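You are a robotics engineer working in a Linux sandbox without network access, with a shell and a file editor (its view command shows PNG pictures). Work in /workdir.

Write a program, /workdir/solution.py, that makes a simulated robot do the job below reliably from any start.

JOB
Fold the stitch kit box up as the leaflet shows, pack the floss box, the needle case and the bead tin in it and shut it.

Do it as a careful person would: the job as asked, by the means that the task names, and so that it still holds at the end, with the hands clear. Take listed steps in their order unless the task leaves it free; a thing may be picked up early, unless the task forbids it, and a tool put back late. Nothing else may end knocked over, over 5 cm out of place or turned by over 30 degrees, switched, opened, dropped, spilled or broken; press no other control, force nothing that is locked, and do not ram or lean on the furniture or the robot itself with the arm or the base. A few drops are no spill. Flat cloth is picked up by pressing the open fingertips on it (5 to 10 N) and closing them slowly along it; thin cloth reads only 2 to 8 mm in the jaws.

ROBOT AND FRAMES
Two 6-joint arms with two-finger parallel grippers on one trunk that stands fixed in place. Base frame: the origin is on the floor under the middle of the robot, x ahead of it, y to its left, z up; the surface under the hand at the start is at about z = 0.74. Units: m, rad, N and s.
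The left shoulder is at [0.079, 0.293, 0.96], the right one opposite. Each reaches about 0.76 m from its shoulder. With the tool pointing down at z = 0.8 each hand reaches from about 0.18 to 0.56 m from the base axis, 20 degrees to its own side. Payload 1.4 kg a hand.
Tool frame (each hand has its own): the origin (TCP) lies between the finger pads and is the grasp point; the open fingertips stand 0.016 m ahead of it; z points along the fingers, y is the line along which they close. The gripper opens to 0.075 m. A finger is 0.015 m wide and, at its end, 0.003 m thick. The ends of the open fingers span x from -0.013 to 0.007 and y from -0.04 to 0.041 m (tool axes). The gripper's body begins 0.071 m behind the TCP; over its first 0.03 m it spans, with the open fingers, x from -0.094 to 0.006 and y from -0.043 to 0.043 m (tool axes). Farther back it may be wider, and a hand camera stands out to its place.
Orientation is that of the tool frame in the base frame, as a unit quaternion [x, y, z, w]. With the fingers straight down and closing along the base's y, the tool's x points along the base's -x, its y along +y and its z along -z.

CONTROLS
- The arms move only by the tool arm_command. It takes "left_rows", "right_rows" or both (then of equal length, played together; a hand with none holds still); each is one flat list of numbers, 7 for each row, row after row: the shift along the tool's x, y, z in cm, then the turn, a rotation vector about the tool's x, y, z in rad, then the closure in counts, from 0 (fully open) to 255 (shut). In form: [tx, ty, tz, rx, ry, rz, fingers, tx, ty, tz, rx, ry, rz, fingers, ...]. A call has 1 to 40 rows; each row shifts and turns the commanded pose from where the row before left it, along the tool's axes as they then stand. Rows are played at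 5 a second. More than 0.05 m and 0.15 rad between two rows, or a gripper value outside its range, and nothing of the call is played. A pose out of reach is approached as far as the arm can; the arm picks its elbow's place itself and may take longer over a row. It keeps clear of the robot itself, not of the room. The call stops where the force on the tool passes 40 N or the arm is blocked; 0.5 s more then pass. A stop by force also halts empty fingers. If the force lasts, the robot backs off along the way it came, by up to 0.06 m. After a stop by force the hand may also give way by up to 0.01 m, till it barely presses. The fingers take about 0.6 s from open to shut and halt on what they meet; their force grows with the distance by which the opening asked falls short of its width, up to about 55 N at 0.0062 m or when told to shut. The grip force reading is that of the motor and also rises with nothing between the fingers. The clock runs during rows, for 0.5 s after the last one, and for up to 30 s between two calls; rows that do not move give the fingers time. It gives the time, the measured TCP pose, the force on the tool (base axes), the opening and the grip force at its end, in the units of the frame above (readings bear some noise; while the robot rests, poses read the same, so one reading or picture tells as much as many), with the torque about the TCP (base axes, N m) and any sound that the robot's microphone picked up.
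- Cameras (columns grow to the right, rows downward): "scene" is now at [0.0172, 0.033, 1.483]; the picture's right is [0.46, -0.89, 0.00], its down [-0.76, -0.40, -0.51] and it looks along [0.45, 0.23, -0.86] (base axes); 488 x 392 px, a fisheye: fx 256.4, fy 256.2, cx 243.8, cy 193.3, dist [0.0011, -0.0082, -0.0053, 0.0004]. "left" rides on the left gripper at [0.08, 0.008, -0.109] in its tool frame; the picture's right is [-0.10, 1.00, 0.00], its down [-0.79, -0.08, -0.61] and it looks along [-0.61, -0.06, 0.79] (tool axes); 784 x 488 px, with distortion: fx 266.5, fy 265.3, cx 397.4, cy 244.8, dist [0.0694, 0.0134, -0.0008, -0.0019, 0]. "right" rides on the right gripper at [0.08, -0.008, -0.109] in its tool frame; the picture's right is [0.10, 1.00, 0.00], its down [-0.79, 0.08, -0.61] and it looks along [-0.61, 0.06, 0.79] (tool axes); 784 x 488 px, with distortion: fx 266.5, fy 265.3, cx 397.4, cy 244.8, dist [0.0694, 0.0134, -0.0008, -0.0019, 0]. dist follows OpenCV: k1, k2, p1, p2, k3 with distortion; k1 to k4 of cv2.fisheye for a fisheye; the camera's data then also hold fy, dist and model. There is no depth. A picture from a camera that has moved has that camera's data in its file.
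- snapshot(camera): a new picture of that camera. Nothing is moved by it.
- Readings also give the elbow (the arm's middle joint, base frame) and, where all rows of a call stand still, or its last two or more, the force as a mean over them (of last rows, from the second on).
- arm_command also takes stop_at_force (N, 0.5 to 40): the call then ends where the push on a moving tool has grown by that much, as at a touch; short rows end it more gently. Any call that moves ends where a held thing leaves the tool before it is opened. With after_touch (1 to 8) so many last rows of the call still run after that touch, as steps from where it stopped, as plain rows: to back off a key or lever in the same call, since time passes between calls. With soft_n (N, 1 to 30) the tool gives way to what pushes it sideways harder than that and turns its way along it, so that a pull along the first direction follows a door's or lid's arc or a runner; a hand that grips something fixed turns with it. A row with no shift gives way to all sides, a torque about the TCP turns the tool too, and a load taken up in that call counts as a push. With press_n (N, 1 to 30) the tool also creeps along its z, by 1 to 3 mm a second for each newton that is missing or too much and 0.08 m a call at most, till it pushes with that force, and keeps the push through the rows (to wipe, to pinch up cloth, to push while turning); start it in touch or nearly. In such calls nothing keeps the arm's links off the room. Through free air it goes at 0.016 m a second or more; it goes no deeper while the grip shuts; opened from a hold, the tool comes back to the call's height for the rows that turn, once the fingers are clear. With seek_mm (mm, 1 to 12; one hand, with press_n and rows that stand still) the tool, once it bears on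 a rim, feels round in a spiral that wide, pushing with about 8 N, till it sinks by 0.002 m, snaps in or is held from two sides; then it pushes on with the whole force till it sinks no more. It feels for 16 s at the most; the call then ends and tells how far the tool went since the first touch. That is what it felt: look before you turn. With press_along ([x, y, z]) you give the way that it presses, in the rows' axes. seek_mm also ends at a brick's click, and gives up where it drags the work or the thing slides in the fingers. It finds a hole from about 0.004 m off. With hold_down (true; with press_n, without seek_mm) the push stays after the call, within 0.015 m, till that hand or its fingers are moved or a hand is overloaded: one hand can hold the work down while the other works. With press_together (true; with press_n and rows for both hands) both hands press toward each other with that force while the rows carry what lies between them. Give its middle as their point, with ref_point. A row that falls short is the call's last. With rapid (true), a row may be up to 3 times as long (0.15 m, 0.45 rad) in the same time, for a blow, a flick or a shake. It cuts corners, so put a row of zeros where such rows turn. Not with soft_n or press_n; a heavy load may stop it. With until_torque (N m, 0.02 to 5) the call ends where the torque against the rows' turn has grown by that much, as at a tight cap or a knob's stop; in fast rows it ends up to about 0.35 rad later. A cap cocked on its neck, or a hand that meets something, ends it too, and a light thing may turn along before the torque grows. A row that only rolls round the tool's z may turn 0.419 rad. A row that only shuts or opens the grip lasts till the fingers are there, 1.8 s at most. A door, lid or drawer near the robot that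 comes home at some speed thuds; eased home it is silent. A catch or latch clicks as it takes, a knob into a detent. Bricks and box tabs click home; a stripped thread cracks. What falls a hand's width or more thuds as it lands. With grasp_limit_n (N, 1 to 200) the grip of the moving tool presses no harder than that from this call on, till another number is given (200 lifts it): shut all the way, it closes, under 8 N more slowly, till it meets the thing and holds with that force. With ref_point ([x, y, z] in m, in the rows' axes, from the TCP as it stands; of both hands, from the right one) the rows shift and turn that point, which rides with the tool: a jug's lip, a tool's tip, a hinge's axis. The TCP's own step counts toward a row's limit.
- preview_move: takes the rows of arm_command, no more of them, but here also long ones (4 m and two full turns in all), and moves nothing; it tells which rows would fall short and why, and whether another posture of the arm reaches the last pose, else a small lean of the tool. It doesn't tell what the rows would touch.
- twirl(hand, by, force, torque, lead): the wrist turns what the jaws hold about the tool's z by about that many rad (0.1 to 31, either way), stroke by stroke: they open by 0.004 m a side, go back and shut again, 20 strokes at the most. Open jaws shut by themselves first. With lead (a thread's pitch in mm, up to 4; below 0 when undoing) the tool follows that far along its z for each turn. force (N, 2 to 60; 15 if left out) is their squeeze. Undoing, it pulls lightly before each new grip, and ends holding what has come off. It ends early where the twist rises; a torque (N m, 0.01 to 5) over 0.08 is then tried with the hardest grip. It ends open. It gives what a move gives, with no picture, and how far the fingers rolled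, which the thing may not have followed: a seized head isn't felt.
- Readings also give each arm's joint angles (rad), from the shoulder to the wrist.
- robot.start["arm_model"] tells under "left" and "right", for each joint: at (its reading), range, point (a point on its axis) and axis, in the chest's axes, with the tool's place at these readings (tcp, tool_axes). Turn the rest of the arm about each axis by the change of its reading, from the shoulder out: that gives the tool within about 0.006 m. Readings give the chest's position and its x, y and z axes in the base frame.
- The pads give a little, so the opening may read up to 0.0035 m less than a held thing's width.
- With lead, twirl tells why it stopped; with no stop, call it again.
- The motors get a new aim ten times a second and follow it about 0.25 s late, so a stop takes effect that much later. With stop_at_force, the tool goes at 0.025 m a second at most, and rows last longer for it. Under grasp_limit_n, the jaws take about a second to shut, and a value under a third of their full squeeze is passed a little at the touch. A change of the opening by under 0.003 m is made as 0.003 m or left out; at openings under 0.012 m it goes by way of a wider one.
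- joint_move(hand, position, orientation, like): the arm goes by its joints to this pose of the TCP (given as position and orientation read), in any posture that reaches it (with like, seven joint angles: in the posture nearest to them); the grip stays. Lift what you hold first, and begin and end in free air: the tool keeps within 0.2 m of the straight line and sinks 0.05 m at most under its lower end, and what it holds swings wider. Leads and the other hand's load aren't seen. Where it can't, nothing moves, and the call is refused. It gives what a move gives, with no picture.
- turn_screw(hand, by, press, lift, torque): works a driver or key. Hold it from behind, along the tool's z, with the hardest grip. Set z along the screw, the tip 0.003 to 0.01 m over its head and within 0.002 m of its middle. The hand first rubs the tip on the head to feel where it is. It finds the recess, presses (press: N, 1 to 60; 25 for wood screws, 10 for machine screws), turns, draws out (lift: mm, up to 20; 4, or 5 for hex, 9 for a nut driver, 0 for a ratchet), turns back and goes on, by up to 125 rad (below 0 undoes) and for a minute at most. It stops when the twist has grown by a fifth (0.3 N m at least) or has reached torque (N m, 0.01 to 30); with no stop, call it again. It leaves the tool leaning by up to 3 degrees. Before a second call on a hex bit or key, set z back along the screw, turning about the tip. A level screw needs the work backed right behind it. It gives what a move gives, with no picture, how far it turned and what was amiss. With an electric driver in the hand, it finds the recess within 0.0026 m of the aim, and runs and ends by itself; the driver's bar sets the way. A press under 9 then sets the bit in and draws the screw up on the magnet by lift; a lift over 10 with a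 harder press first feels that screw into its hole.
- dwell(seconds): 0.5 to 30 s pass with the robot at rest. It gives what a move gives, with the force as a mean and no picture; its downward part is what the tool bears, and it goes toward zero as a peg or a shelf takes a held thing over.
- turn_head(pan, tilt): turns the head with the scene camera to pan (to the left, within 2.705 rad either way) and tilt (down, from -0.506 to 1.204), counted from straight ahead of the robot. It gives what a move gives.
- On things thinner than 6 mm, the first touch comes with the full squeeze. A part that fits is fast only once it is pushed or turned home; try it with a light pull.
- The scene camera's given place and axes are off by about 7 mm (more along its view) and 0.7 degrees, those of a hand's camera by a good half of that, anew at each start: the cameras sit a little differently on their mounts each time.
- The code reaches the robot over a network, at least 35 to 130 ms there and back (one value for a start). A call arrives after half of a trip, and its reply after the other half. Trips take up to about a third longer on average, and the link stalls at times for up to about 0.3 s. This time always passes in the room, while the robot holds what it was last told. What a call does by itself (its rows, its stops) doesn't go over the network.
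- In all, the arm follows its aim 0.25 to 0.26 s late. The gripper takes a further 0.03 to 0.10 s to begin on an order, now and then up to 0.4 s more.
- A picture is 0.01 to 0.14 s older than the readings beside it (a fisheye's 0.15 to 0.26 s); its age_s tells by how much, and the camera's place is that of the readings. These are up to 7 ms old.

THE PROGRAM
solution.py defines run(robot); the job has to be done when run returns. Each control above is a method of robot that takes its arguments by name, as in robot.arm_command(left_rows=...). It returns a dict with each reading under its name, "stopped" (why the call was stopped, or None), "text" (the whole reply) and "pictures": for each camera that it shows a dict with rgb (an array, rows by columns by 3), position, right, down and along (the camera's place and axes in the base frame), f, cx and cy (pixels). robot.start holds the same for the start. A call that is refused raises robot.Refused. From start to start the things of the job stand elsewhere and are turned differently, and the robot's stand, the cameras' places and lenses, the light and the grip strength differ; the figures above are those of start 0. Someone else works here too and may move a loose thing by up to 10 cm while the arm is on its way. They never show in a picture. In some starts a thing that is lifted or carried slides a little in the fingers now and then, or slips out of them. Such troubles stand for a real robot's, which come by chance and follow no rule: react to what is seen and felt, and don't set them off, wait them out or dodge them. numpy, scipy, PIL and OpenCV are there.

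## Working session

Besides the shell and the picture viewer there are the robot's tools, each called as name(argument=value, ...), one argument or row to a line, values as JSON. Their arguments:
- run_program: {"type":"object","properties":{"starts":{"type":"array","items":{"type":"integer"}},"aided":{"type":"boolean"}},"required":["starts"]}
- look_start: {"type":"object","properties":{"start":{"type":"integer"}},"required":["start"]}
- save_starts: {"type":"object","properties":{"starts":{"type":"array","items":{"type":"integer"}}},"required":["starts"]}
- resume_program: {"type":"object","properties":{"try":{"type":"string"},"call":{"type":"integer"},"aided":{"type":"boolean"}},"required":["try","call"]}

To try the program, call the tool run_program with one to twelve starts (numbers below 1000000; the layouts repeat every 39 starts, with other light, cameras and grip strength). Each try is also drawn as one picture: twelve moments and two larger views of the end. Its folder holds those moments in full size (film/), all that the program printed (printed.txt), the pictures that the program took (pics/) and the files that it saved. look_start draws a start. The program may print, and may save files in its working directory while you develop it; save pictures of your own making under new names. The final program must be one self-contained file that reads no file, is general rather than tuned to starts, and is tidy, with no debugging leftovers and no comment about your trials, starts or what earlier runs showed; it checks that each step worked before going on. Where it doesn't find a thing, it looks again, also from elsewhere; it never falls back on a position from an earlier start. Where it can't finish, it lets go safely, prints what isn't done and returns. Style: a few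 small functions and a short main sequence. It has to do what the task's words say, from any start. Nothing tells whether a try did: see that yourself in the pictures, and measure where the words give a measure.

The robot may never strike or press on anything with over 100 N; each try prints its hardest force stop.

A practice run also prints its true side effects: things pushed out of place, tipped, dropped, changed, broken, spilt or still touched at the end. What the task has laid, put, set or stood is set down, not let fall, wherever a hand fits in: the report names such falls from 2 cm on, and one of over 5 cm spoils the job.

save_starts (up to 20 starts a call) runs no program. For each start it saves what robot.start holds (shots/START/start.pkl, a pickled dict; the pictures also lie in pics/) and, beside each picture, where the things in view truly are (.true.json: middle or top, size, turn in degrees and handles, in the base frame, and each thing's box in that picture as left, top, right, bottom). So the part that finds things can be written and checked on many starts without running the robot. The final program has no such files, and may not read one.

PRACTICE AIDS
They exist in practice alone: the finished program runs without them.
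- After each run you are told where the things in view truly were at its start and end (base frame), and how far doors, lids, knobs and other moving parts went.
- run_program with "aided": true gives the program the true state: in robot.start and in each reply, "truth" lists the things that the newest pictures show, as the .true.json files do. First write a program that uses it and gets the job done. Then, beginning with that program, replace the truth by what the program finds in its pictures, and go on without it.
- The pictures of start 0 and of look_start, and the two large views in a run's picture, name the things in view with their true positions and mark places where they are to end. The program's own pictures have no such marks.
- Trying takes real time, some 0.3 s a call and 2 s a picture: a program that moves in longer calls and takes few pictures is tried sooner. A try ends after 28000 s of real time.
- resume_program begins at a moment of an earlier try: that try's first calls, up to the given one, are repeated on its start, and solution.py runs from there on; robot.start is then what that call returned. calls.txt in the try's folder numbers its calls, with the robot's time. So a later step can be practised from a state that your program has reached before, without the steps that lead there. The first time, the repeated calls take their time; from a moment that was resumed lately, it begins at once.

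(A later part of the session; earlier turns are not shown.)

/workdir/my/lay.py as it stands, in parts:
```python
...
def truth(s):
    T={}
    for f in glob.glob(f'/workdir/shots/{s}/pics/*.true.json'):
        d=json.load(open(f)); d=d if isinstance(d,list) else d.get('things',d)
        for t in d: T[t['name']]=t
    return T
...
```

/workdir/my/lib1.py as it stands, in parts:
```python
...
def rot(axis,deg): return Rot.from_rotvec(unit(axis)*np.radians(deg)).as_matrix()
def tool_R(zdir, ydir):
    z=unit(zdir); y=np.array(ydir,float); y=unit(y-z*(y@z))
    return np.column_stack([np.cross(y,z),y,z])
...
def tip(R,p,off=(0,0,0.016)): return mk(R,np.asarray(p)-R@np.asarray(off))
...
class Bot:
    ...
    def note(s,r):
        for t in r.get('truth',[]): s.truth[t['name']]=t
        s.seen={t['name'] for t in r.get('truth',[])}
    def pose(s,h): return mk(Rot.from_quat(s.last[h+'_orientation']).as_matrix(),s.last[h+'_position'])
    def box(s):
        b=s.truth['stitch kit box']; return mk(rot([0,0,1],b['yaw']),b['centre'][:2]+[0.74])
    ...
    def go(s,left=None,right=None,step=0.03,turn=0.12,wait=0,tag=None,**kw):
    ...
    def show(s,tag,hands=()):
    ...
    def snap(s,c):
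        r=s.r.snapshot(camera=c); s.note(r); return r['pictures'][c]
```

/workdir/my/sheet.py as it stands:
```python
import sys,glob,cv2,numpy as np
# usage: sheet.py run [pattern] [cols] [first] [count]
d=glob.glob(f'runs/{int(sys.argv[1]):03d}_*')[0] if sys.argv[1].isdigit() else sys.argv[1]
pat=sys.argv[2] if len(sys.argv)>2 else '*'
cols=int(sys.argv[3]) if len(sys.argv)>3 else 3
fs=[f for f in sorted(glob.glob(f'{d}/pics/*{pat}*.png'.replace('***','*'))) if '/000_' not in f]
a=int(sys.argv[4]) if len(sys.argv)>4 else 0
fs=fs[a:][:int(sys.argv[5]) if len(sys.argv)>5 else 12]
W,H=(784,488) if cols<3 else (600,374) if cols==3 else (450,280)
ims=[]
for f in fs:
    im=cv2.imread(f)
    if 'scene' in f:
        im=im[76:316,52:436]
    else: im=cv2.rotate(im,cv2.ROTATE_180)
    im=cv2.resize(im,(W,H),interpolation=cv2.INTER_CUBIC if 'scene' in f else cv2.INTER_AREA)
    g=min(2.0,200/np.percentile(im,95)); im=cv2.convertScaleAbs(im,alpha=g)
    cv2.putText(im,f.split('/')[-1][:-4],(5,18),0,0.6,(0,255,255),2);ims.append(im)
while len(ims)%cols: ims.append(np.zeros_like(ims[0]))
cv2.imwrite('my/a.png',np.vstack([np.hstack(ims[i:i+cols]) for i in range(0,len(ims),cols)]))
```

```bash
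cd /workdir; head -22 runs/020_start27/printed.txt | cut -c1-200; python3 my/sheet.py 20 right 2
```

```text
above      t=4 l:tip[470.5 196.8  62.4] e[ 0.1  2.5 -2.4] F[-8.2  1.4  0.8] w75 | box [454. 148.   1.] 4 t0
up         t=14 l:tip[389.3 192.9  59.2] e[ 2.7 -1.9  3.5] F[ 0.2  0.  -2.4] w75 | box [407. 143.   1.] 3 t0
hold       t=18 l:tip[394.2 185.    1.6] e[  0.2   6.5 -35.6] F[-3.7  2.2 11.8] w0 | box [408. 142.   1.] 4 t0
down       t=25 r:tip[292.8  96.1  -3.6] e[ 0.8 -2.1 -2.6] F[ 0.3 -1.5  0.7] w75 | box [408. 142.   1.] 4 t0
in         t=27 r:tip[333.4  96.8  -5.6] e[ 4.1  0.2 -0.6] F[-2.  -4.   1.9] w75 | box [408. 142.   1.] 4 t0
p-104,-10  t=29 r:tip[333.4  95.5  -0.5] e[6.  1.5 9.2] F[-0.3  0.5 -1.4] w75 | box [408. 142.   1.] 4 t0 LS4
       [-0.76, 1.18, -2.84] [0.05, -0.09, -0.01]
p-100,0    t=30 r:tip[333.5  92.1   4.8] e[ 9.6  5.  13.7] F[-0.6 -0.2 -1.6] w75 | box [409. 141.   1.] 4 t0 LS7
       [-1.65, -0.77, -3.21] [0.09, -0.07, 0.0]
p-96,10    t=32 r:tip[334.6  88.1  10. ] e[12.2  9.  18.4] F[-2.1 -1.1 -3.1] w75 | box [411. 140.   1.] 6 t0 LS10
       [-2.2, -1.13, -3.94] [0.09, -0.08, 0.03]
p-90,20    t=34 r:tip[336.8  85.   16.5] e[15.8 12.4 21.8] F[-2.5 -0.5 -4.6] w75 | box [413. 138.   2.] 7 t1 LS13 RBE1 BW1
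       [-1.95, -0.08, -4.55] [-0.03, -0.16, 0.07]
p-80,30    t=35 r:tip[341.5  82.5  22.7] e[20.8 15.3 25.5] F[-1.9 -1.9 -4.2] w75 | box [416. 138.   4.] 8 t2 LS19 RBE2 BW2
       [-4.01, -3.78, -3.91] [0.01, -0.09, 0.09]
p-68,36    t=37 r:tip[350.6  81.1  31.1] e[23.6 17.5 23. ] F[-4.5 -3.7 -2.9] w75 | box [419. 138.   2.] 9 t0 LS34 RBE1
       [-5.29, -6.03, -2.78] [-0.06, 0.01, 0.1]
p-56,36    t=39 r:tip[360.1  82.7  40.5] e[25.9 16.7 13.6] F[-5.6 -5.6 -1. ] w75 | box [420. 138.   1.] 9 t0 LS50 RBE1
       [-7.05, -7.96, 0.06] [-0.01, 0.11, 0.16]
off        t=40 r:tip[308.5  95.   27.5] e[ 0.  -0.1  3.2] F[ 1.5  4.8 -1. ] w75 | box [420. 138.   1.] 9 t0 LS23 RBE1
wait       t=45 r:tip[307.9  95.1  27.3] e[ 0.5 -0.2  3.4] F[0.9 1.7 0. ] w75 | box [420. 138.   1.] 9 t0 LS23 RBE1
p-44,34    t=49 r:tip[368.5  99.3  46.8] e[29.6  1.8  5.3] F[-5.6 -1.6  2.7] w75 | box [425. 137.   1.] 11 t0 LS60 RBE1
```

```bash
cd /workdir; tail -8 runs/020_start27/calls.txt | cut -c1-150; cat my/lib1.py > solution.py; cat >> solution.py <<'E'
def run(robot):
    b=Bot(robot); W=lambda u,v,z: (b.box()@[u/1000,v/1000,z/1000,1])[:3]
    D=tool_R([0,0,-1],[0,1,0])
    b.snap('scene')
    def dwell(t):
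        r=robot.dwell(seconds=t);b.last=r;b.note(r);b.show(f'dwell{t}')
    b.cmd['left'][2,3]-=0.035
    T=b.pose('left');T[2,3]+=0.05;b.go(left=(T,255))
    H=tool_R([-0.3,-0.8,-1],[0,1,0])
    b.go(left=(tip(H,W(45,30,40)),255));b.go(left=tip(H,W(45,30,-65)),step=0.01,tag='hold')
    B=b.box();V=lambda u,v,z: (B@[u/1000,v/1000,z/1000,1])[:3]
    R=B[:3,:3]@rot([0,1,0],-30)@rot([0,0,1],90)@D
    b.go(right=(tip(R,V(-150,0,20)),255))
    P=[(-110,20),(-80,36),(-55,38)]
    for more,t in (([],0.5),([],10),([],30),([(-35,30)],0.5),([(-35,30),(-25,15)],0.5),([(-35,30),(-25,15),(-25,-5)],0.5),([(-35,30),(-25,15),(-30,-25)],0.5),([(-35,30),(-25,15),(-30,-25)],20)):
        B=b.box()
        b.go(right=[tip(R,V(u,0,z)) for u,z in P+more],step=0.012,tag='in');print('    ',b.last['right_ft_force'])
        if t>1: dwell(t)
        b.go(right=[tip(R,V(u,0,z+8)) for u,z in (P+more)[::-1]]+[tip(R,V(-150,0,25))],step=0.02,tag='off')
    dwell(30)
    b.snap('right')
E
```

```text
38 69.5 s arm_command
39 71.3 s arm_command
40 76.2 s arm_command
41 78.6 s arm_command
42 80.5 s arm_command
43 111.1 s dwell
44 141.8 s dwell
45 141.9 s snapshot
```

resume_program(
  try="020_start27",
  call=44,
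  aided=true,
)

```text
start 27: the program ran to its end; ended at 291 s after 26 calls; force stops 0; side effects: hw box is still touched; picture: runs/021_start27/film.png
truly, at the start (base frame, m): stitch kit box middle [0.454, 0.148, 0.741], turned 4.0 degrees; floss box middle [0.59, -0.075, 0.75], turned 110.0 degrees; stitch kit box inside top [0.454, 0.15, 0.743], turned 4.0 degrees; needle case middle [0.372, -0.095, 0.748], turned -96.0 degrees; bead tin middle [0.465, -0.136, 0.749], turned 172.0 degrees; stitch kit box left back ear middle [0.336, 0.235, 0.741], turned to 0.0 degrees (shut 90.0, open 0.0); stitch kit box left side middle [0.343, 0.14, 0.741], turned to -0.0 degrees (shut 90.0, open 0.0); stitch kit box back wall middle [0.446, 0.244, 0.741], turned to -0.0 degrees (shut 90.0, open 0.0); stitch kit box left lid wing middle [0.339, 0.329, 0.741], turned to 0.0 degrees (shut 90.0, open 0.0); stitch kit box left front ear middle [0.351, 0.043, 0.741], turned to -0.0 degrees (shut 90.0, open 0.0); stitch kit box lid middle [0.439, 0.334, 0.741], turned to -0.0 degrees (shut 90.0, open 0.0); stitch kit box front wall middle [0.461, 0.053, 0.741], turned to -0.0 degrees (shut 90.0, open 0.0); stitch kit box wall top middle [0.463, 0.026, 0.741], turned to -0.0 degrees (shut 90.0, open 0.0); stitch kit box right back ear middle [0.556, 0.252, 0.741], turned to 0.0 degrees (shut 90.0, open 0.0); stitch kit box right side middle [0.564, 0.157, 0.741], turned to 0.0 degrees (shut 90.0, open 0.0); stitch kit box inner wall middle [0.465, -0.001, 0.741], turned to 0.0 degrees (shut 90.0, open 0.0)
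truly, at the end (base frame, m): stitch kit box middle [0.43, 0.137, 0.741], turned 14.0 degrees; floss box middle [0.59, -0.075, 0.75], turned 110.0 degrees; stitch kit box inside top [0.429, 0.139, 0.743], turned 14.0 degrees; needle case middle [0.372, -0.095, 0.748], turned -96.0 degrees; bead tin middle [0.465, -0.136, 0.749], turned 172.0 degrees; stitch kit box back wall middle [0.407, 0.23, 0.742], turned to 0.2 degrees (shut 90.0, open 0.0); stitch kit box left side middle [0.348, 0.117, 0.766], turned to 96.0 degrees (shut 90.0, open 0.0); stitch kit box right side middle [0.537, 0.163, 0.742], turned to 0.2 degrees (shut 90.0, open 0.0); stitch kit box right back ear middle [0.515, 0.256, 0.742], turned to 1.1 degrees (shut 90.0, open 0.0); stitch kit box left back ear middle [0.309, 0.198, 0.767], turned to -44.2 degrees (shut 90.0, open 0.0); stitch kit box left front ear middle [0.35, 0.026, 0.768], turned to -44.1 degrees (shut 90.0, open 0.0); stitch kit box lid middle [0.386, 0.318, 0.742], turned to -0.2 degrees (shut 90.0, open 0.0); stitch kit box front wall middle [0.453, 0.044, 0.742], turned to 0.0 degrees (shut 90.0, open 0.0); stitch kit box right lid wing middle [0.482, 0.345, 0.742], turned to 0.0 degrees (shut 90.0, open 0.0); stitch kit box right front ear middle [0.56, 0.068, 0.742], turned to 0.0 degrees (shut 90.0, open 0.0); stitch kit box wall top middle [0.459, 0.017, 0.742], turned to -0.0 degrees (shut 90.0, open 0.0)
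truly, parts that move: stitch kit box left back ear turns from 90 (shut) to 0 (open) degrees: 0 at the start, -77.2 to 0.1 on the way, -44.2 at the end; stitch kit box left side turns from 90 (shut) to 0 (open) degrees: -0 at the start, -0.1 to 160.4 on the way, 96 at the end; stitch kit box back wall turns from 90 (shut) to 0 (open) degrees: -0 at the start, -0 to 2.2 on the way, 0.2 at the end; stitch kit box left lid wing turns from 90 (shut) to 0 (open) degrees: 0 at the start, 0 to 0 on the way, 0 at the end; stitch kit box left front ear turns from 90 (shut) to 0 (open) degrees: -0 at the start, -77.3 to -0 on the way, -44.1 at the end; stitch kit box lid turns from 90 (shut) to 0 (open) degrees: -0 at the start, -0.2 to -0 on the way, -0.2 at the end; stitch kit box front wall turns from 90 (shut) to 0 (open) degrees: -0 at the start, -0 to 0.2 on the way, 0 at the end; stitch kit box wall top turns from 90 (shut) to 0 (open) degrees: -0 at the start, -0 to -0 on the way, -0 at the end
1
in         t=151 r:tip[352.  118.9  32.4] e[21.7  5.6  5.1] F[-6.9 -5.1  0.8] w0 | box [428. 138.   1.] 14 t0 LS89 RBE1
     [-6.9, -5.1, 0.8]
off        t=153 r:tip[284.4 101.3  23.7] e[-2.   0.4  1.3] F[ 1.3  4.1 -1.5] w0 | box [429. 138.   1.] 14 t0 LS43 RBE1
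in         t=156 r:tip[355.8 118.6  33.3] e[19.1  5.8  4.3] F[-6.8 -6.5  0.4] w0 | box [429. 138.   1.] 14 t0 LS96 RBE1
     [-6.8, -6.5, 0.4]
dwell10    t=167 | box [429. 138.   1.] 14 t0 LS97 RBE1
off        t=169 r:tip[285.9 100.2  25.2] e[-2.5  1.5 -0.2] F[ 0.7  4.3 -1.9] w0 | box [429. 138.   1.] 14 t0 LS56 RBE1
in         t=172 r:tip[360.9 120.4  35.9] e[14.2  4.2  1.8] F[-5.5 -5.1  0.5] w0 | box [429. 138.   1.] 14 t0 LS104 RBE1
     [-5.5, -5.1, 0.5]
dwell30    t=202 | box [429. 138.   1.] 14 t0 LS106 RBE1
off        t=204 r:tip[285.6 101.7  25.4] e[-2.2 -0.  -0.4] F[ 0.6  3.2 -0.3] w0 | box [429. 138.   1.] 14 t0 LS62 RBE1
in         t=208 r:tip[376.2 124.9  27.2] e[18.2  4.4  2.5] F[-6.2 -5.6  1.7] w0 | box [429. 138.   1.] 14 t0 LS134 RBE1
     [-6.2, -5.6, 1.7]
off        t=210 r:tip[286.2 100.7  25. ] e[-2.8  1.  -0. ] F[ 0.   2.4 -1.5] w0 | box [429. 138.   1.] 14 t0 LS69 RBE1
in         t=214 r:tip[380.2 124.7  25.5] e[ 23.9   6.6 -10.9] F[-10.6  -9.3   7.5] w0 | box [429. 138.   1.] 14 t0 LS139 LFE-8 LBE-8 RBE1
     [-10.6, -9.3, 7.5]
off        t=217 r:tip[284.4 100.2  23.9] e[-1.   1.5  1.1] F[ 0.3 -1.4  0.9] w0 | box [429. 138.   1.] 14 t0 LS75 LFE-1 LBE-1 RBE1
in         t=221 r:tip[384.  126.3  23.9] e[ 20.3   5.1 -29.2] F[-12.2 -10.   12.3] w0 | box [429. 137.   1.] 14 t0 LS144 LFE-20 LBE-20 RBE1
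     [-12.2, -10.0, 12.3]
off        t=224 r:tip[285.7 101.5  23.2] e[-2.3  0.2  1.8] F[ 2.6  7.  -1.6] w0 | box [429. 137.   1.] 14 t0 LS80 LFE-8 LBE-8 RBE1
in         t=228 r:tip[385.9 126.5  21.1] e[ 14.2   2.4 -46. ] F[-10.6  -4.9  15.1] w0 | box [429. 137.   1.] 14 t0 LS149 LFE-35 LBE-35 RBE1
     [-10.6, -4.9, 15.1]
off        t=231 r:tip[287.2 100.7  24.9] e[-3.8 -0.   0.1] F[ 1.2  3.2 -0.5] w0 | box [429. 137.   1.] 14 t0 LS86 LFE-25 LBE-25 RBE1
in         t=236 r:tip[389.4 126.6  15.2] e[ 10.7   2.5 -40.1] F[-8.9 -4.6 13.4] w0 | box [430. 137.   1.] 14 t0 LS160 LFE-72 LBE-72 RBE1
     [-8.9, -4.6, 13.4]
dwell20    t=256 | box [430. 137.   1.] 14 t0 LS160 LFE-77 LBE-77 RBE1
off        t=260 r:tip[285.7 101.   23.6] e[-2.3 -0.3  1.4] F[ 1.2  2.8 -1.2] w0 | box [430. 137.   1.] 14 t0 LS96 LFE-44 LBE-44 RBE1
dwell30    t=290 | box [430. 137.   1.] 14 t0 LS96 LFE-44 LBE-44 RBE1
```

```bash
cd /workdir; cat my/lib1.py > solution.py; cat >> solution.py <<'E'
def run(robot):
    b=Bot(robot); W=lambda u,v,z: (b.box()@[u/1000,v/1000,z/1000,1])[:3]
    D=tool_R([0,0,-1],[0,1,0])
    robot.turn_head(pan=0.5,tilt=1.15)
    b.go(left=tip(D,W(0,330,80)))
    H=tool_R([0,0.5,-1],[0,1,0])
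    b.go(right=(tip(H,W(0,20,50)),255),tag='above');b.snap('scene');b.snap('left')
    b.go(right=tip(H,W(0,20,-45)),step=0.01,tag='hold')
    hh=lambda: b.truth['stitch kit box lid flap']['centre'][2]*1000-741
    X=np.array([1,0,0])
    cases=[('O',-10),('O',5),('O',20),('A',6),('A',20),('B',-15),('B',0),('B',15),('B',30),('C',-15),('C',0),('C',15),('C',30)]
    for kind,be in cases:
        B=b.box(); V=lambda u,v,z: (B@[u/1000,v/1000,z/1000,1])[:3]
        if kind=='O': R0=D; o=(0,0,0.016); g=255
        if kind=='A': R0=D; o=(0,0.0375,0.016); g=0
        if kind=='B': R0=tool_R([0,0,-1],[-1,0,0]); o=(0,0,0.016); g=255
        if kind=='C': R0=tool_R([0,0,-1],[1,0,0]); o=(0,0,0.016); g=255
        R=B[:3,:3]@rot(X,-be)@R0
        b.go(left=(tip(R,V(0,312,30),o),g))
        b.go(left=tip(R,V(0,312,-4),o),step=0.01)
        b.go(left=tip(R,V(0,262,-4),o),step=0.005)
        hs=[]
        for z in (-4,4,9,14,20,28):
            b.go(left=tip(R,V(0,262,z),o),step=0.002); T=b.pose('left'); p=np.linalg.inv(B)@T@[*o,1]
            hs.append(f"{hh():.0f}({p[1]*1000:.0f},{p[2]*1000:.0f},{b.last['left_ft_force'][1]:.0f})")
        print(kind,be,R[1,0].round(1),' '.join(hs),b.truth['stitch kit box']['centre'])
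        b.go(left=tip(R,V(0,320,36),o))
E
```

```text
(no output)
```

run_program(
  starts=[2],
  aided=true,
)

```text
start 2: the program ran to its end; ended at 196 s after 136 calls; force stops 0; side effects: hw box is still touched; picture: runs/022_start2/film.png
truly, at the start (base frame, m): stitch kit box middle [0.344, 0.082, 0.741], turned 1.0 degrees; floss box middle [0.55, -0.066, 0.75], turned 106.0 degrees; stitch kit box inside top [0.344, 0.084, 0.743], turned 1.0 degrees; needle case middle [0.501, -0.22, 0.748], turned -105.0 degrees; bead tin middle [0.312, -0.303, 0.749], turned 79.0 degrees; stitch kit box inner wall middle [0.346, -0.068, 0.741], turned to 0.0 degrees (shut 90.0, open 0.0); stitch kit box wall top middle [0.346, -0.041, 0.741], turned to -0.0 degrees (shut 90.0, open 0.0); stitch kit box left side middle [0.233, 0.081, 0.741], turned to -0.0 degrees (shut 90.0, open 0.0); stitch kit box front wall middle [0.345, -0.014, 0.741], turned to -0.0 degrees (shut 90.0, open 0.0); stitch kit box left back ear middle [0.232, 0.176, 0.741], turned to 0.0 degrees (shut 90.0, open 0.0); stitch kit box left front ear middle [0.235, -0.017, 0.741], turned to -0.0 degrees (shut 90.0, open 0.0); stitch kit box back wall middle [0.343, 0.178, 0.741], turned to -0.0 degrees (shut 90.0, open 0.0); stitch kit box right front ear middle [0.456, -0.014, 0.741], turned to -0.0 degrees (shut 90.0, open 0.0); stitch kit box left lid wing middle [0.241, 0.27, 0.741], turned to 0.0 degrees (shut 90.0, open 0.0); stitch kit box right side middle [0.455, 0.084, 0.741], turned to 0.0 degrees (shut 90.0, open 0.0); stitch kit box lid middle [0.341, 0.268, 0.741], turned to -0.0 degrees (shut 90.0, open 0.0)
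truly, at the end (base frame, m): stitch kit box middle [0.351, 0.103, 0.741], turned 2.0 degrees; floss box middle [0.55, -0.066, 0.75], turned 106.0 degrees; stitch kit box inside top [0.351, 0.105, 0.743], turned 2.0 degrees; needle case middle [0.501, -0.22, 0.748], turned -105.0 degrees; stitch kit box lid flap middle [0.343, 0.375, 0.742], turned to -0.0 degrees (shut 90.0, open 0.0); stitch kit box front wall middle [0.353, 0.008, 0.741], turned to 0.0 degrees (shut 90.0, open 0.0); stitch kit box right side middle [0.461, 0.106, 0.742], turned to 0.2 degrees (shut 90.0, open 0.0); stitch kit box back wall middle [0.348, 0.199, 0.741], turned to 0.0 degrees (shut 90.0, open 0.0); stitch kit box lid middle [0.346, 0.29, 0.742], turned to -0.0 degrees (shut 90.0, open 0.0); stitch kit box wall top middle [0.354, -0.02, 0.742], turned to -0.0 degrees (shut 90.0, open 0.0); stitch kit box left side middle [0.24, 0.1, 0.742], turned to 0.1 degrees (shut 90.0, open 0.0); stitch kit box right front ear middle [0.464, 0.009, 0.742], turned to -0.0 degrees (shut 90.0, open 0.0); stitch kit box right back ear middle [0.458, 0.201, 0.742], turned to 0.2 degrees (shut 90.0, open 0.0); stitch kit box right lid wing middle [0.446, 0.295, 0.742], turned to 0.3 degrees (shut 90.0, open 0.0); stitch kit box inner wall middle [0.355, -0.047, 0.742], turned to -0.0 degrees (shut 90.0, open 0.0); stitch kit box left lid wing middle [0.245, 0.29, 0.742], turned to 0.5 degrees (shut 90.0, open 0.0)
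truly, parts that move: stitch kit box inner wall turns from 90 (shut) to 0 (open) degrees: 0 at the start, 0 to 0 on the way, -0 at the end; stitch kit box wall top turns from 90 (shut) to 0 (open) degrees: -0 at the start, -0 to -0 on the way, -0 at the end; stitch kit box left side turns from 90 (shut) to 0 (open) degrees: -0 at the start, -0 to 0.1 on the way, 0.1 at the end; stitch kit box front wall turns from 90 (shut) to 0 (open) degrees: -0 at the start, -0 to -0 on the way, 0 at the end; stitch kit box left back ear turns from 90 (shut) to 0 (open) degrees: 0 at the start, 0 to 0 on the way, 0 at the end; stitch kit box left front ear turns from 90 (shut) to 0 (open) degrees: -0 at the start, -0 to -0 on the way, -0 at the end; stitch kit box back wall turns from 90 (shut) to 0 (open) degrees: -0 at the start, -0 to 3.9 on the way, 0 at the end; stitch kit box right front ear turns from 90 (shut) to 0 (open) degrees: -0 at the start, -0 to -0 on the way, -0 at the end
above      t=8 r:tip[344.5  99.   54. ] e[-0.7  2.9 -4.1] F[2.2 0.4 0.2] w0 | box [344.  82.   1.] 1 t0
hold       t=10 r:tip[350.9 120.2   5.2] e[ -7.5 -16.8 -49.4] F[-4.3 -8.5 13.8] w0 | box [349.  99.   1.] 2 t0
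O -10 -0.0 3(294,2,9) 8(294,8,8) 13(293,14,9) 17(293,18,7) 22(292,24,7) 28(291,31,7) [0.349, 0.1, 0.741]
O 5 -0.0 1(293,-1,10) 3(293,2,9) 8(293,8,7) 12(293,13,7) 18(293,20,6) 25(292,27,6) [0.35, 0.1, 0.741]
O 20 -0.0 1(294,0,10) 1(294,1,10) 3(294,4,8) 7(294,8,8) 12(294,13,7) 21(293,23,6) [0.35, 0.1, 0.741]
A 6 -0.0 2(291,2,9) 7(290,7,7) 12(290,13,8) 17(290,17,6) 21(289,23,6) 29(288,31,7) [0.35, 0.1, 0.741]
A 20 -0.0 1(291,0,7) 2(291,2,7) 7(291,8,7) 12(291,13,6) 17(290,19,8) 25(289,27,5) [0.35, 0.101, 0.741]
B -15 -1.0 0(299,3,10) 0(267,5,1) 1(263,9,1) 1(264,13,0) 1(264,20,0) 1(263,27,0) [0.35, 0.101, 0.741]
B 0 -1.0 0(300,1,10) 1(300,3,9) 6(300,9,8) 10(300,13,9) 14(299,18,9) 22(298,27,7) [0.35, 0.101, 0.741]
B 15 -1.0 1(302,2,9) 1(302,2,8) 1(269,9,1) 1(264,13,2) 1(262,18,0) 1(263,26,1) [0.35, 0.102, 0.741]
B 30 -0.9 0(294,3,13) 0(291,5,10) 1(266,11,0) 1(262,14,3) 1(262,18,0) 1(261,25,0) [0.35, 0.102, 0.741]
C -15 1.0 0(270,3,2) 1(265,5,0) 1(264,8,-0) 1(264,13,0) 1(264,19,0) 1(263,28,0) [0.35, 0.103, 0.741]
C 0 1.0 3(297,4,9) 9(297,11,8) 13(297,16,10) 18(296,22,7) 24(295,28,8) 30(295,35,8) [0.351, 0.103, 0.741]
C 15 1.0 1(298,1,9) 0(266,5,1) 1(264,7,-0) 1(264,12,-1) 1(264,17,1) 1(264,25,-1) [0.351, 0.103, 0.741]
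   >> left hand out of reach, approached as far as the arm can: row 3 (row 3: joint 6 at its end (1 is at the shoulder); short by 0.002 m and 0.07 rad)
   >> left hand out of reach, approached as far as the arm can: row 2 (row 2: joint 6 at its end (1 is at the shoulder); short by 0.009 m and 0.035 rad)
C 30 0.9 0(281,5,8) 0(271,6,3) 1(266,7,1) 1(265,11,0) 0(264,16,1) 1(264,23,1) [0.351, 0.103, 0.741]
   >> left hand out of reach, approached as far as the arm can: row 1 (row 1: joint 6 at its end (1 is at the shoulder); short by 0.007 m and 0.0 rad)
```

```bash
cd /workdir; cat my/lib1.py > solution.py; cat >> solution.py <<'E'
def run(robot):
    b=Bot(robot); W=lambda u,v,z: (b.box()@[u/1000,v/1000,z/1000,1])[:3]
    D=tool_R([0,0,-1],[0,1,0]); ang=lambda n: b.truth['stitch kit box '+n]['now']
    robot.turn_head(pan=0.2,tilt=1.15);b.snap('scene')
    H=tool_R([0,-0.4,-1],[0,1,0])
    b.go(left=(tip(H,W(0,30,50)),255),tag='above')
    b.go(left=tip(H,W(0,30,-22)),step=0.01,tag='hold')
    def lift(h,R,P,name,L,push,step):
        b.go(**{h:(tip(R,P(L+20,30)),255)});b.go(**{h:tip(R,P(L+20,-4))},step=0.01)
        b.go(**{h:tip(R,P(L-push,-4))},step=0.005,tag='in')
        for z in (4,10,16,24,32,42):
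            b.go(**{h:tip(R,P(np.sqrt(L*L-(0.7*z)**2)-push,z))},step=step,tag=f'z{z}')
            if z>12 and ang(name)<1.5: break
        ok=ang(name)>10
        b.go(**{h:tip(R,P(L+30,40))},tag='back'); return ok
    B=b.box(); V=lambda u,v,z: (B@[u/1000,v/1000,z/1000,1])[:3]
    for push in (35,50):
        if lift('right',rot([1,0,0],8)@D,lambda r,z:V(0,-71.6-r,z),'front wall',99.3,push,0.002): break
    b.go(left=tip(H,W(0,30,80)),right=tip(D,[0.3,-0.15,0.85]))
    b.go(left=tip(D,W(150,100,80)))
    H=tool_R([0.3,0.4,-1],[0,1,0])
    b.go(right=(tip(H,W(-10,-25,60)),255));b.go(right=tip(H,W(-10,-25,-50)),step=0.01,tag='hold')
    B=b.box()
    for push in (25,40):
        if lift('left',tool_R([0.05,0,-1],[-1,0,0]),lambda r,z:V(86.5+r,25,z),'right side',47.9,push,0.002): break
E
```

```text
(no output)
```

run_program(
  starts=[2],
  aided=true,
)

```text
start 2: the program ran to its end; ended at 67 s after 39 calls; force stops 1, the hardest at 40 N; side effects: hw box is still touched; picture: runs/023_start2/film.png
truly, at the start (base frame, m): stitch kit box middle [0.344, 0.082, 0.741], turned 1.0 degrees; floss box middle [0.55, -0.066, 0.75], turned 106.0 degrees; stitch kit box inside top [0.344, 0.084, 0.743], turned 1.0 degrees; needle case middle [0.501, -0.22, 0.748], turned -105.0 degrees; bead tin middle [0.312, -0.303, 0.749], turned 79.0 degrees; stitch kit box inner wall middle [0.346, -0.068, 0.741], turned to 0.0 degrees (shut 90.0, open 0.0); stitch kit box wall top middle [0.346, -0.041, 0.741], turned to -0.0 degrees (shut 90.0, open 0.0); stitch kit box left side middle [0.233, 0.081, 0.741], turned to -0.0 degrees (shut 90.0, open 0.0); stitch kit box front wall middle [0.345, -0.014, 0.741], turned to -0.0 degrees (shut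 90.0, open 0.0); stitch kit box left back ear middle [0.232, 0.176, 0.741], turned to 0.0 degrees (shut 90.0, open 0.0); stitch kit box left front ear middle [0.235, -0.017, 0.741], turned to -0.0 degrees (shut 90.0, open 0.0); stitch kit box back wall middle [0.343, 0.178, 0.741], turned to -0.0 degrees (shut 90.0, open 0.0); stitch kit box right front ear middle [0.456, -0.014, 0.741], turned to -0.0 degrees (shut 90.0, open 0.0); stitch kit box left lid wing middle [0.241, 0.27, 0.741], turned to 0.0 degrees (shut 90.0, open 0.0); stitch kit box right side middle [0.455, 0.084, 0.741], turned to 0.0 degrees (shut 90.0, open 0.0); stitch kit box lid middle [0.341, 0.268, 0.741], turned to -0.0 degrees (shut 90.0, open 0.0)
truly, at the end (base frame, m): stitch kit box middle [0.329, 0.103, 0.741], turned 6.0 degrees; floss box middle [0.55, -0.066, 0.75], turned 106.0 degrees; stitch kit box inside top [0.329, 0.105, 0.743], turned 6.0 degrees; needle case middle [0.501, -0.22, 0.748], turned -105.0 degrees; bead tin middle [0.312, -0.303, 0.749], turned 79.0 degrees; stitch kit box front wall middle [0.34, 0.008, 0.742], turned to 0.1 degrees (shut 90.0, open 0.0); stitch kit box wall top middle [0.343, -0.019, 0.742], turned to -0.1 degrees (shut 90.0, open 0.0); stitch kit box right side middle [0.439, 0.115, 0.742], turned to 1.2 degrees (shut 90.0, open 0.0); stitch kit box inner wall middle [0.346, -0.046, 0.742], turned to -0.0 degrees (shut 90.0, open 0.0); stitch kit box right front ear middle [0.45, 0.019, 0.742], turned to 0.0 degrees (shut 90.0, open 0.0); stitch kit box right back ear middle [0.428, 0.21, 0.742], turned to 0.3 degrees (shut 90.0, open 0.0); stitch kit box left side middle [0.219, 0.09, 0.742], turned to 0.3 degrees (shut 90.0, open 0.0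); stitch kit box left front ear middle [0.23, -0.006, 0.742], turned to 0.1 degrees (shut 90.0, open 0.0); stitch kit box back wall middle [0.318, 0.198, 0.741], turned to -0.0 degrees (shut 90.0, open 0.0); stitch kit box left back ear middle [0.209, 0.185, 0.742], turned to 0.2 degrees (shut 90.0, open 0.0); stitch kit box right lid wing middle [0.407, 0.302, 0.742], turned to 0.1 degrees (shut 90.0, open 0.0)
truly, parts that move: stitch kit box inner wall turns from 90 (shut) to 0 (open) degrees: 0 at the start, 0 to 8.2 on the way, -0 at the end; stitch kit box wall top turns from 90 (shut) to 0 (open) degrees: -0 at the start, -0.1 to 9.2 on the way, -0.1 at the end; stitch kit box left side turns from 90 (shut) to 0 (open) degrees: -0 at the start, -0 to 0.4 on the way, 0.3 at the end; stitch kit box front wall turns from 90 (shut) to 0 (open) degrees: -0 at the start, -0 to 11.8 on the way, 0.1 at the end; stitch kit box left back ear turns from 90 (shut) to 0 (open) degrees: 0 at the start, 0 to 0.2 on the way, 0.2 at the end; stitch kit box left front ear turns from 90 (shut) to 0 (open) degrees: -0 at the start, -0 to 0.1 on the way, 0.1 at the end; stitch kit box back wall turns from 90 (shut) to 0 (open) degrees: -0 at the start, -0 to 0.1 on the way, -0 at the end; stitch kit box right front ear turns from 90 (shut) to 0 (open) degrees: -0 at the start, -0 to -0 on the way, 0 at the end
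6] e[3.3 4.2 2.3] F[ 0.6 -0.1 -1.1] w0 | box [344.  82.   1.] 1 t0 FW1
back       t=18 r:tip[ 346.1 -116.4   41. ] e[ 1.4 -2.5 -1.1] F[ 3.3  1.4 -1.2] w0 | box [344.  82.   1.] 1 t0 FW1
in         t=24 r:tip[348.9 -78.7  -0.6] e[-2.9 37.7 -3.6] F[ -1.  -10.6   4.2] w0 | box [344.  81.   1.] 1 t0
z4         t=25 r:tip[349.1 -78.4   0.6] e[-3.  37.4  3.2] F[ 1.7 -8.6  0.4] w0 | box [344.  81.   1.] 1 t0
z10        t=27 r:tip[349.2 -78.5   0.9] e[-3.  37.6  8.9] F[ 3.  -8.8 -1.1] w0 | box [344.  81.   1.] 1 t0
z16        t=28 r:tip[349.1 -77.7   7.9] e[-2.9 37.2  7.9] F[ 2.7 -7.7 -1. ] w0 | box [344.  81.   1.] 1 t0 FW2 WT3 IW2
z24        t=30 r:tip[349.1 -77.   14.3] e[-2.9 37.3  9.5] F[ 1.2 -7.8 -0.6] w0 | box [344.  81.   1.] 1 t0 FW5 WT4 IW3
z32        t=31 r:tip[348.9 -74.9  23.8] e[-2.7 36.4  8. ] F[ 1.9 -6.4 -1.5] w0 | box [344.  81.   1.] 1 t0 FW8 WT6 IW6
z42        t=33 r:tip[348.7 -71.4  34.2] e[-2.6 34.8  7.6] F[ 1.5 -7.3 -0.5] w0 | box [344.  81.   1.] 1 t0 FW12 WT9 IW8
back       t=34 r:tip[ 349.2 -117.8   41.1] e[-1.8 -1.2 -1.2] F[ 1.2  0.7 -1.6] w0 | box [344.  81.   1.] 1 t0
   >> stopped in row 11 (right hand): the force on the tool passed its limit at 40 N (the readings are from after the stop); the commanded pose is now the measured one
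hold       t=42 r:tip[348.1  85.1  17. ] e[0. 0. 0.] F[ 2.2  1.5 -0.6] w0 | box [357. 105.   2.] 2 t0
in         t=50 l:tip[482.3 131.1   2.5] e[-15.9   2.5  -6.4] F[ 4.8 -0.4  0.6] w0 | box [347. 105.   1.] 3 t0
z4         t=52 l:tip[476.4 133.    4.6] e[-10.4   0.7  -0.5] F[ 3.3 -0.6 -2.3] w0 | box [342. 104.   1.] 4 t0 RS2
z10        t=53 l:tip[465.1 132.4   8.2] e[-0.1  1.4  1.8] F[ 2.1  0.  -0.7] w0 | box [341. 104.   1.] 4 t0 RS1
z16        t=54 l:tip[463.9 132.7  14.4] e[0.3 1.1 1.6] F[ 0.7  0.  -0.8] w0 | box [341. 104.   1.] 4 t0 RS1
back       t=56 l:tip[518.5 130.4  41.9] e[ 2.1  5.2 -1.9] F[ 0.7 -0.8 -0.6] w0 | box [341. 104.   1.] 4 t0 RS1
in         t=61 l:tip[474.2 129.9   2.3] e[-22.5   3.1  -6.2] F[ 5.1  0.7 -0.1] w0 | box [340. 104.   2.] 4 t0 RS1
z4         t=62 l:tip[465.  132.3   4.2] e[-13.8   0.9  -0.1] F[ 2.7  1.2 -1.7] w0 | box [331. 103.   1.] 6 t0 RS2
z10        t=64 l:tip[453.6 132.9   8.4] e[-3.5  0.5  1.6] F[ 2.  -0.1 -1.1] w0 | box [329. 103.   1.] 6 t0 RS1
z16        t=65 l:tip[450.8 131.6  14.5] e[-1.6  1.6  1.5] F[ 1.7 -0.4 -0.5] w0 | box [329. 103.   1.] 6 t0 RS1
back       t=67 l:tip[521.4 130.9  43.4] e[-0.8  4.7 -3.4] F[-5.6  1.5  0.7] w0 | box [329. 103.   1.] 6 t0 RS1
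```

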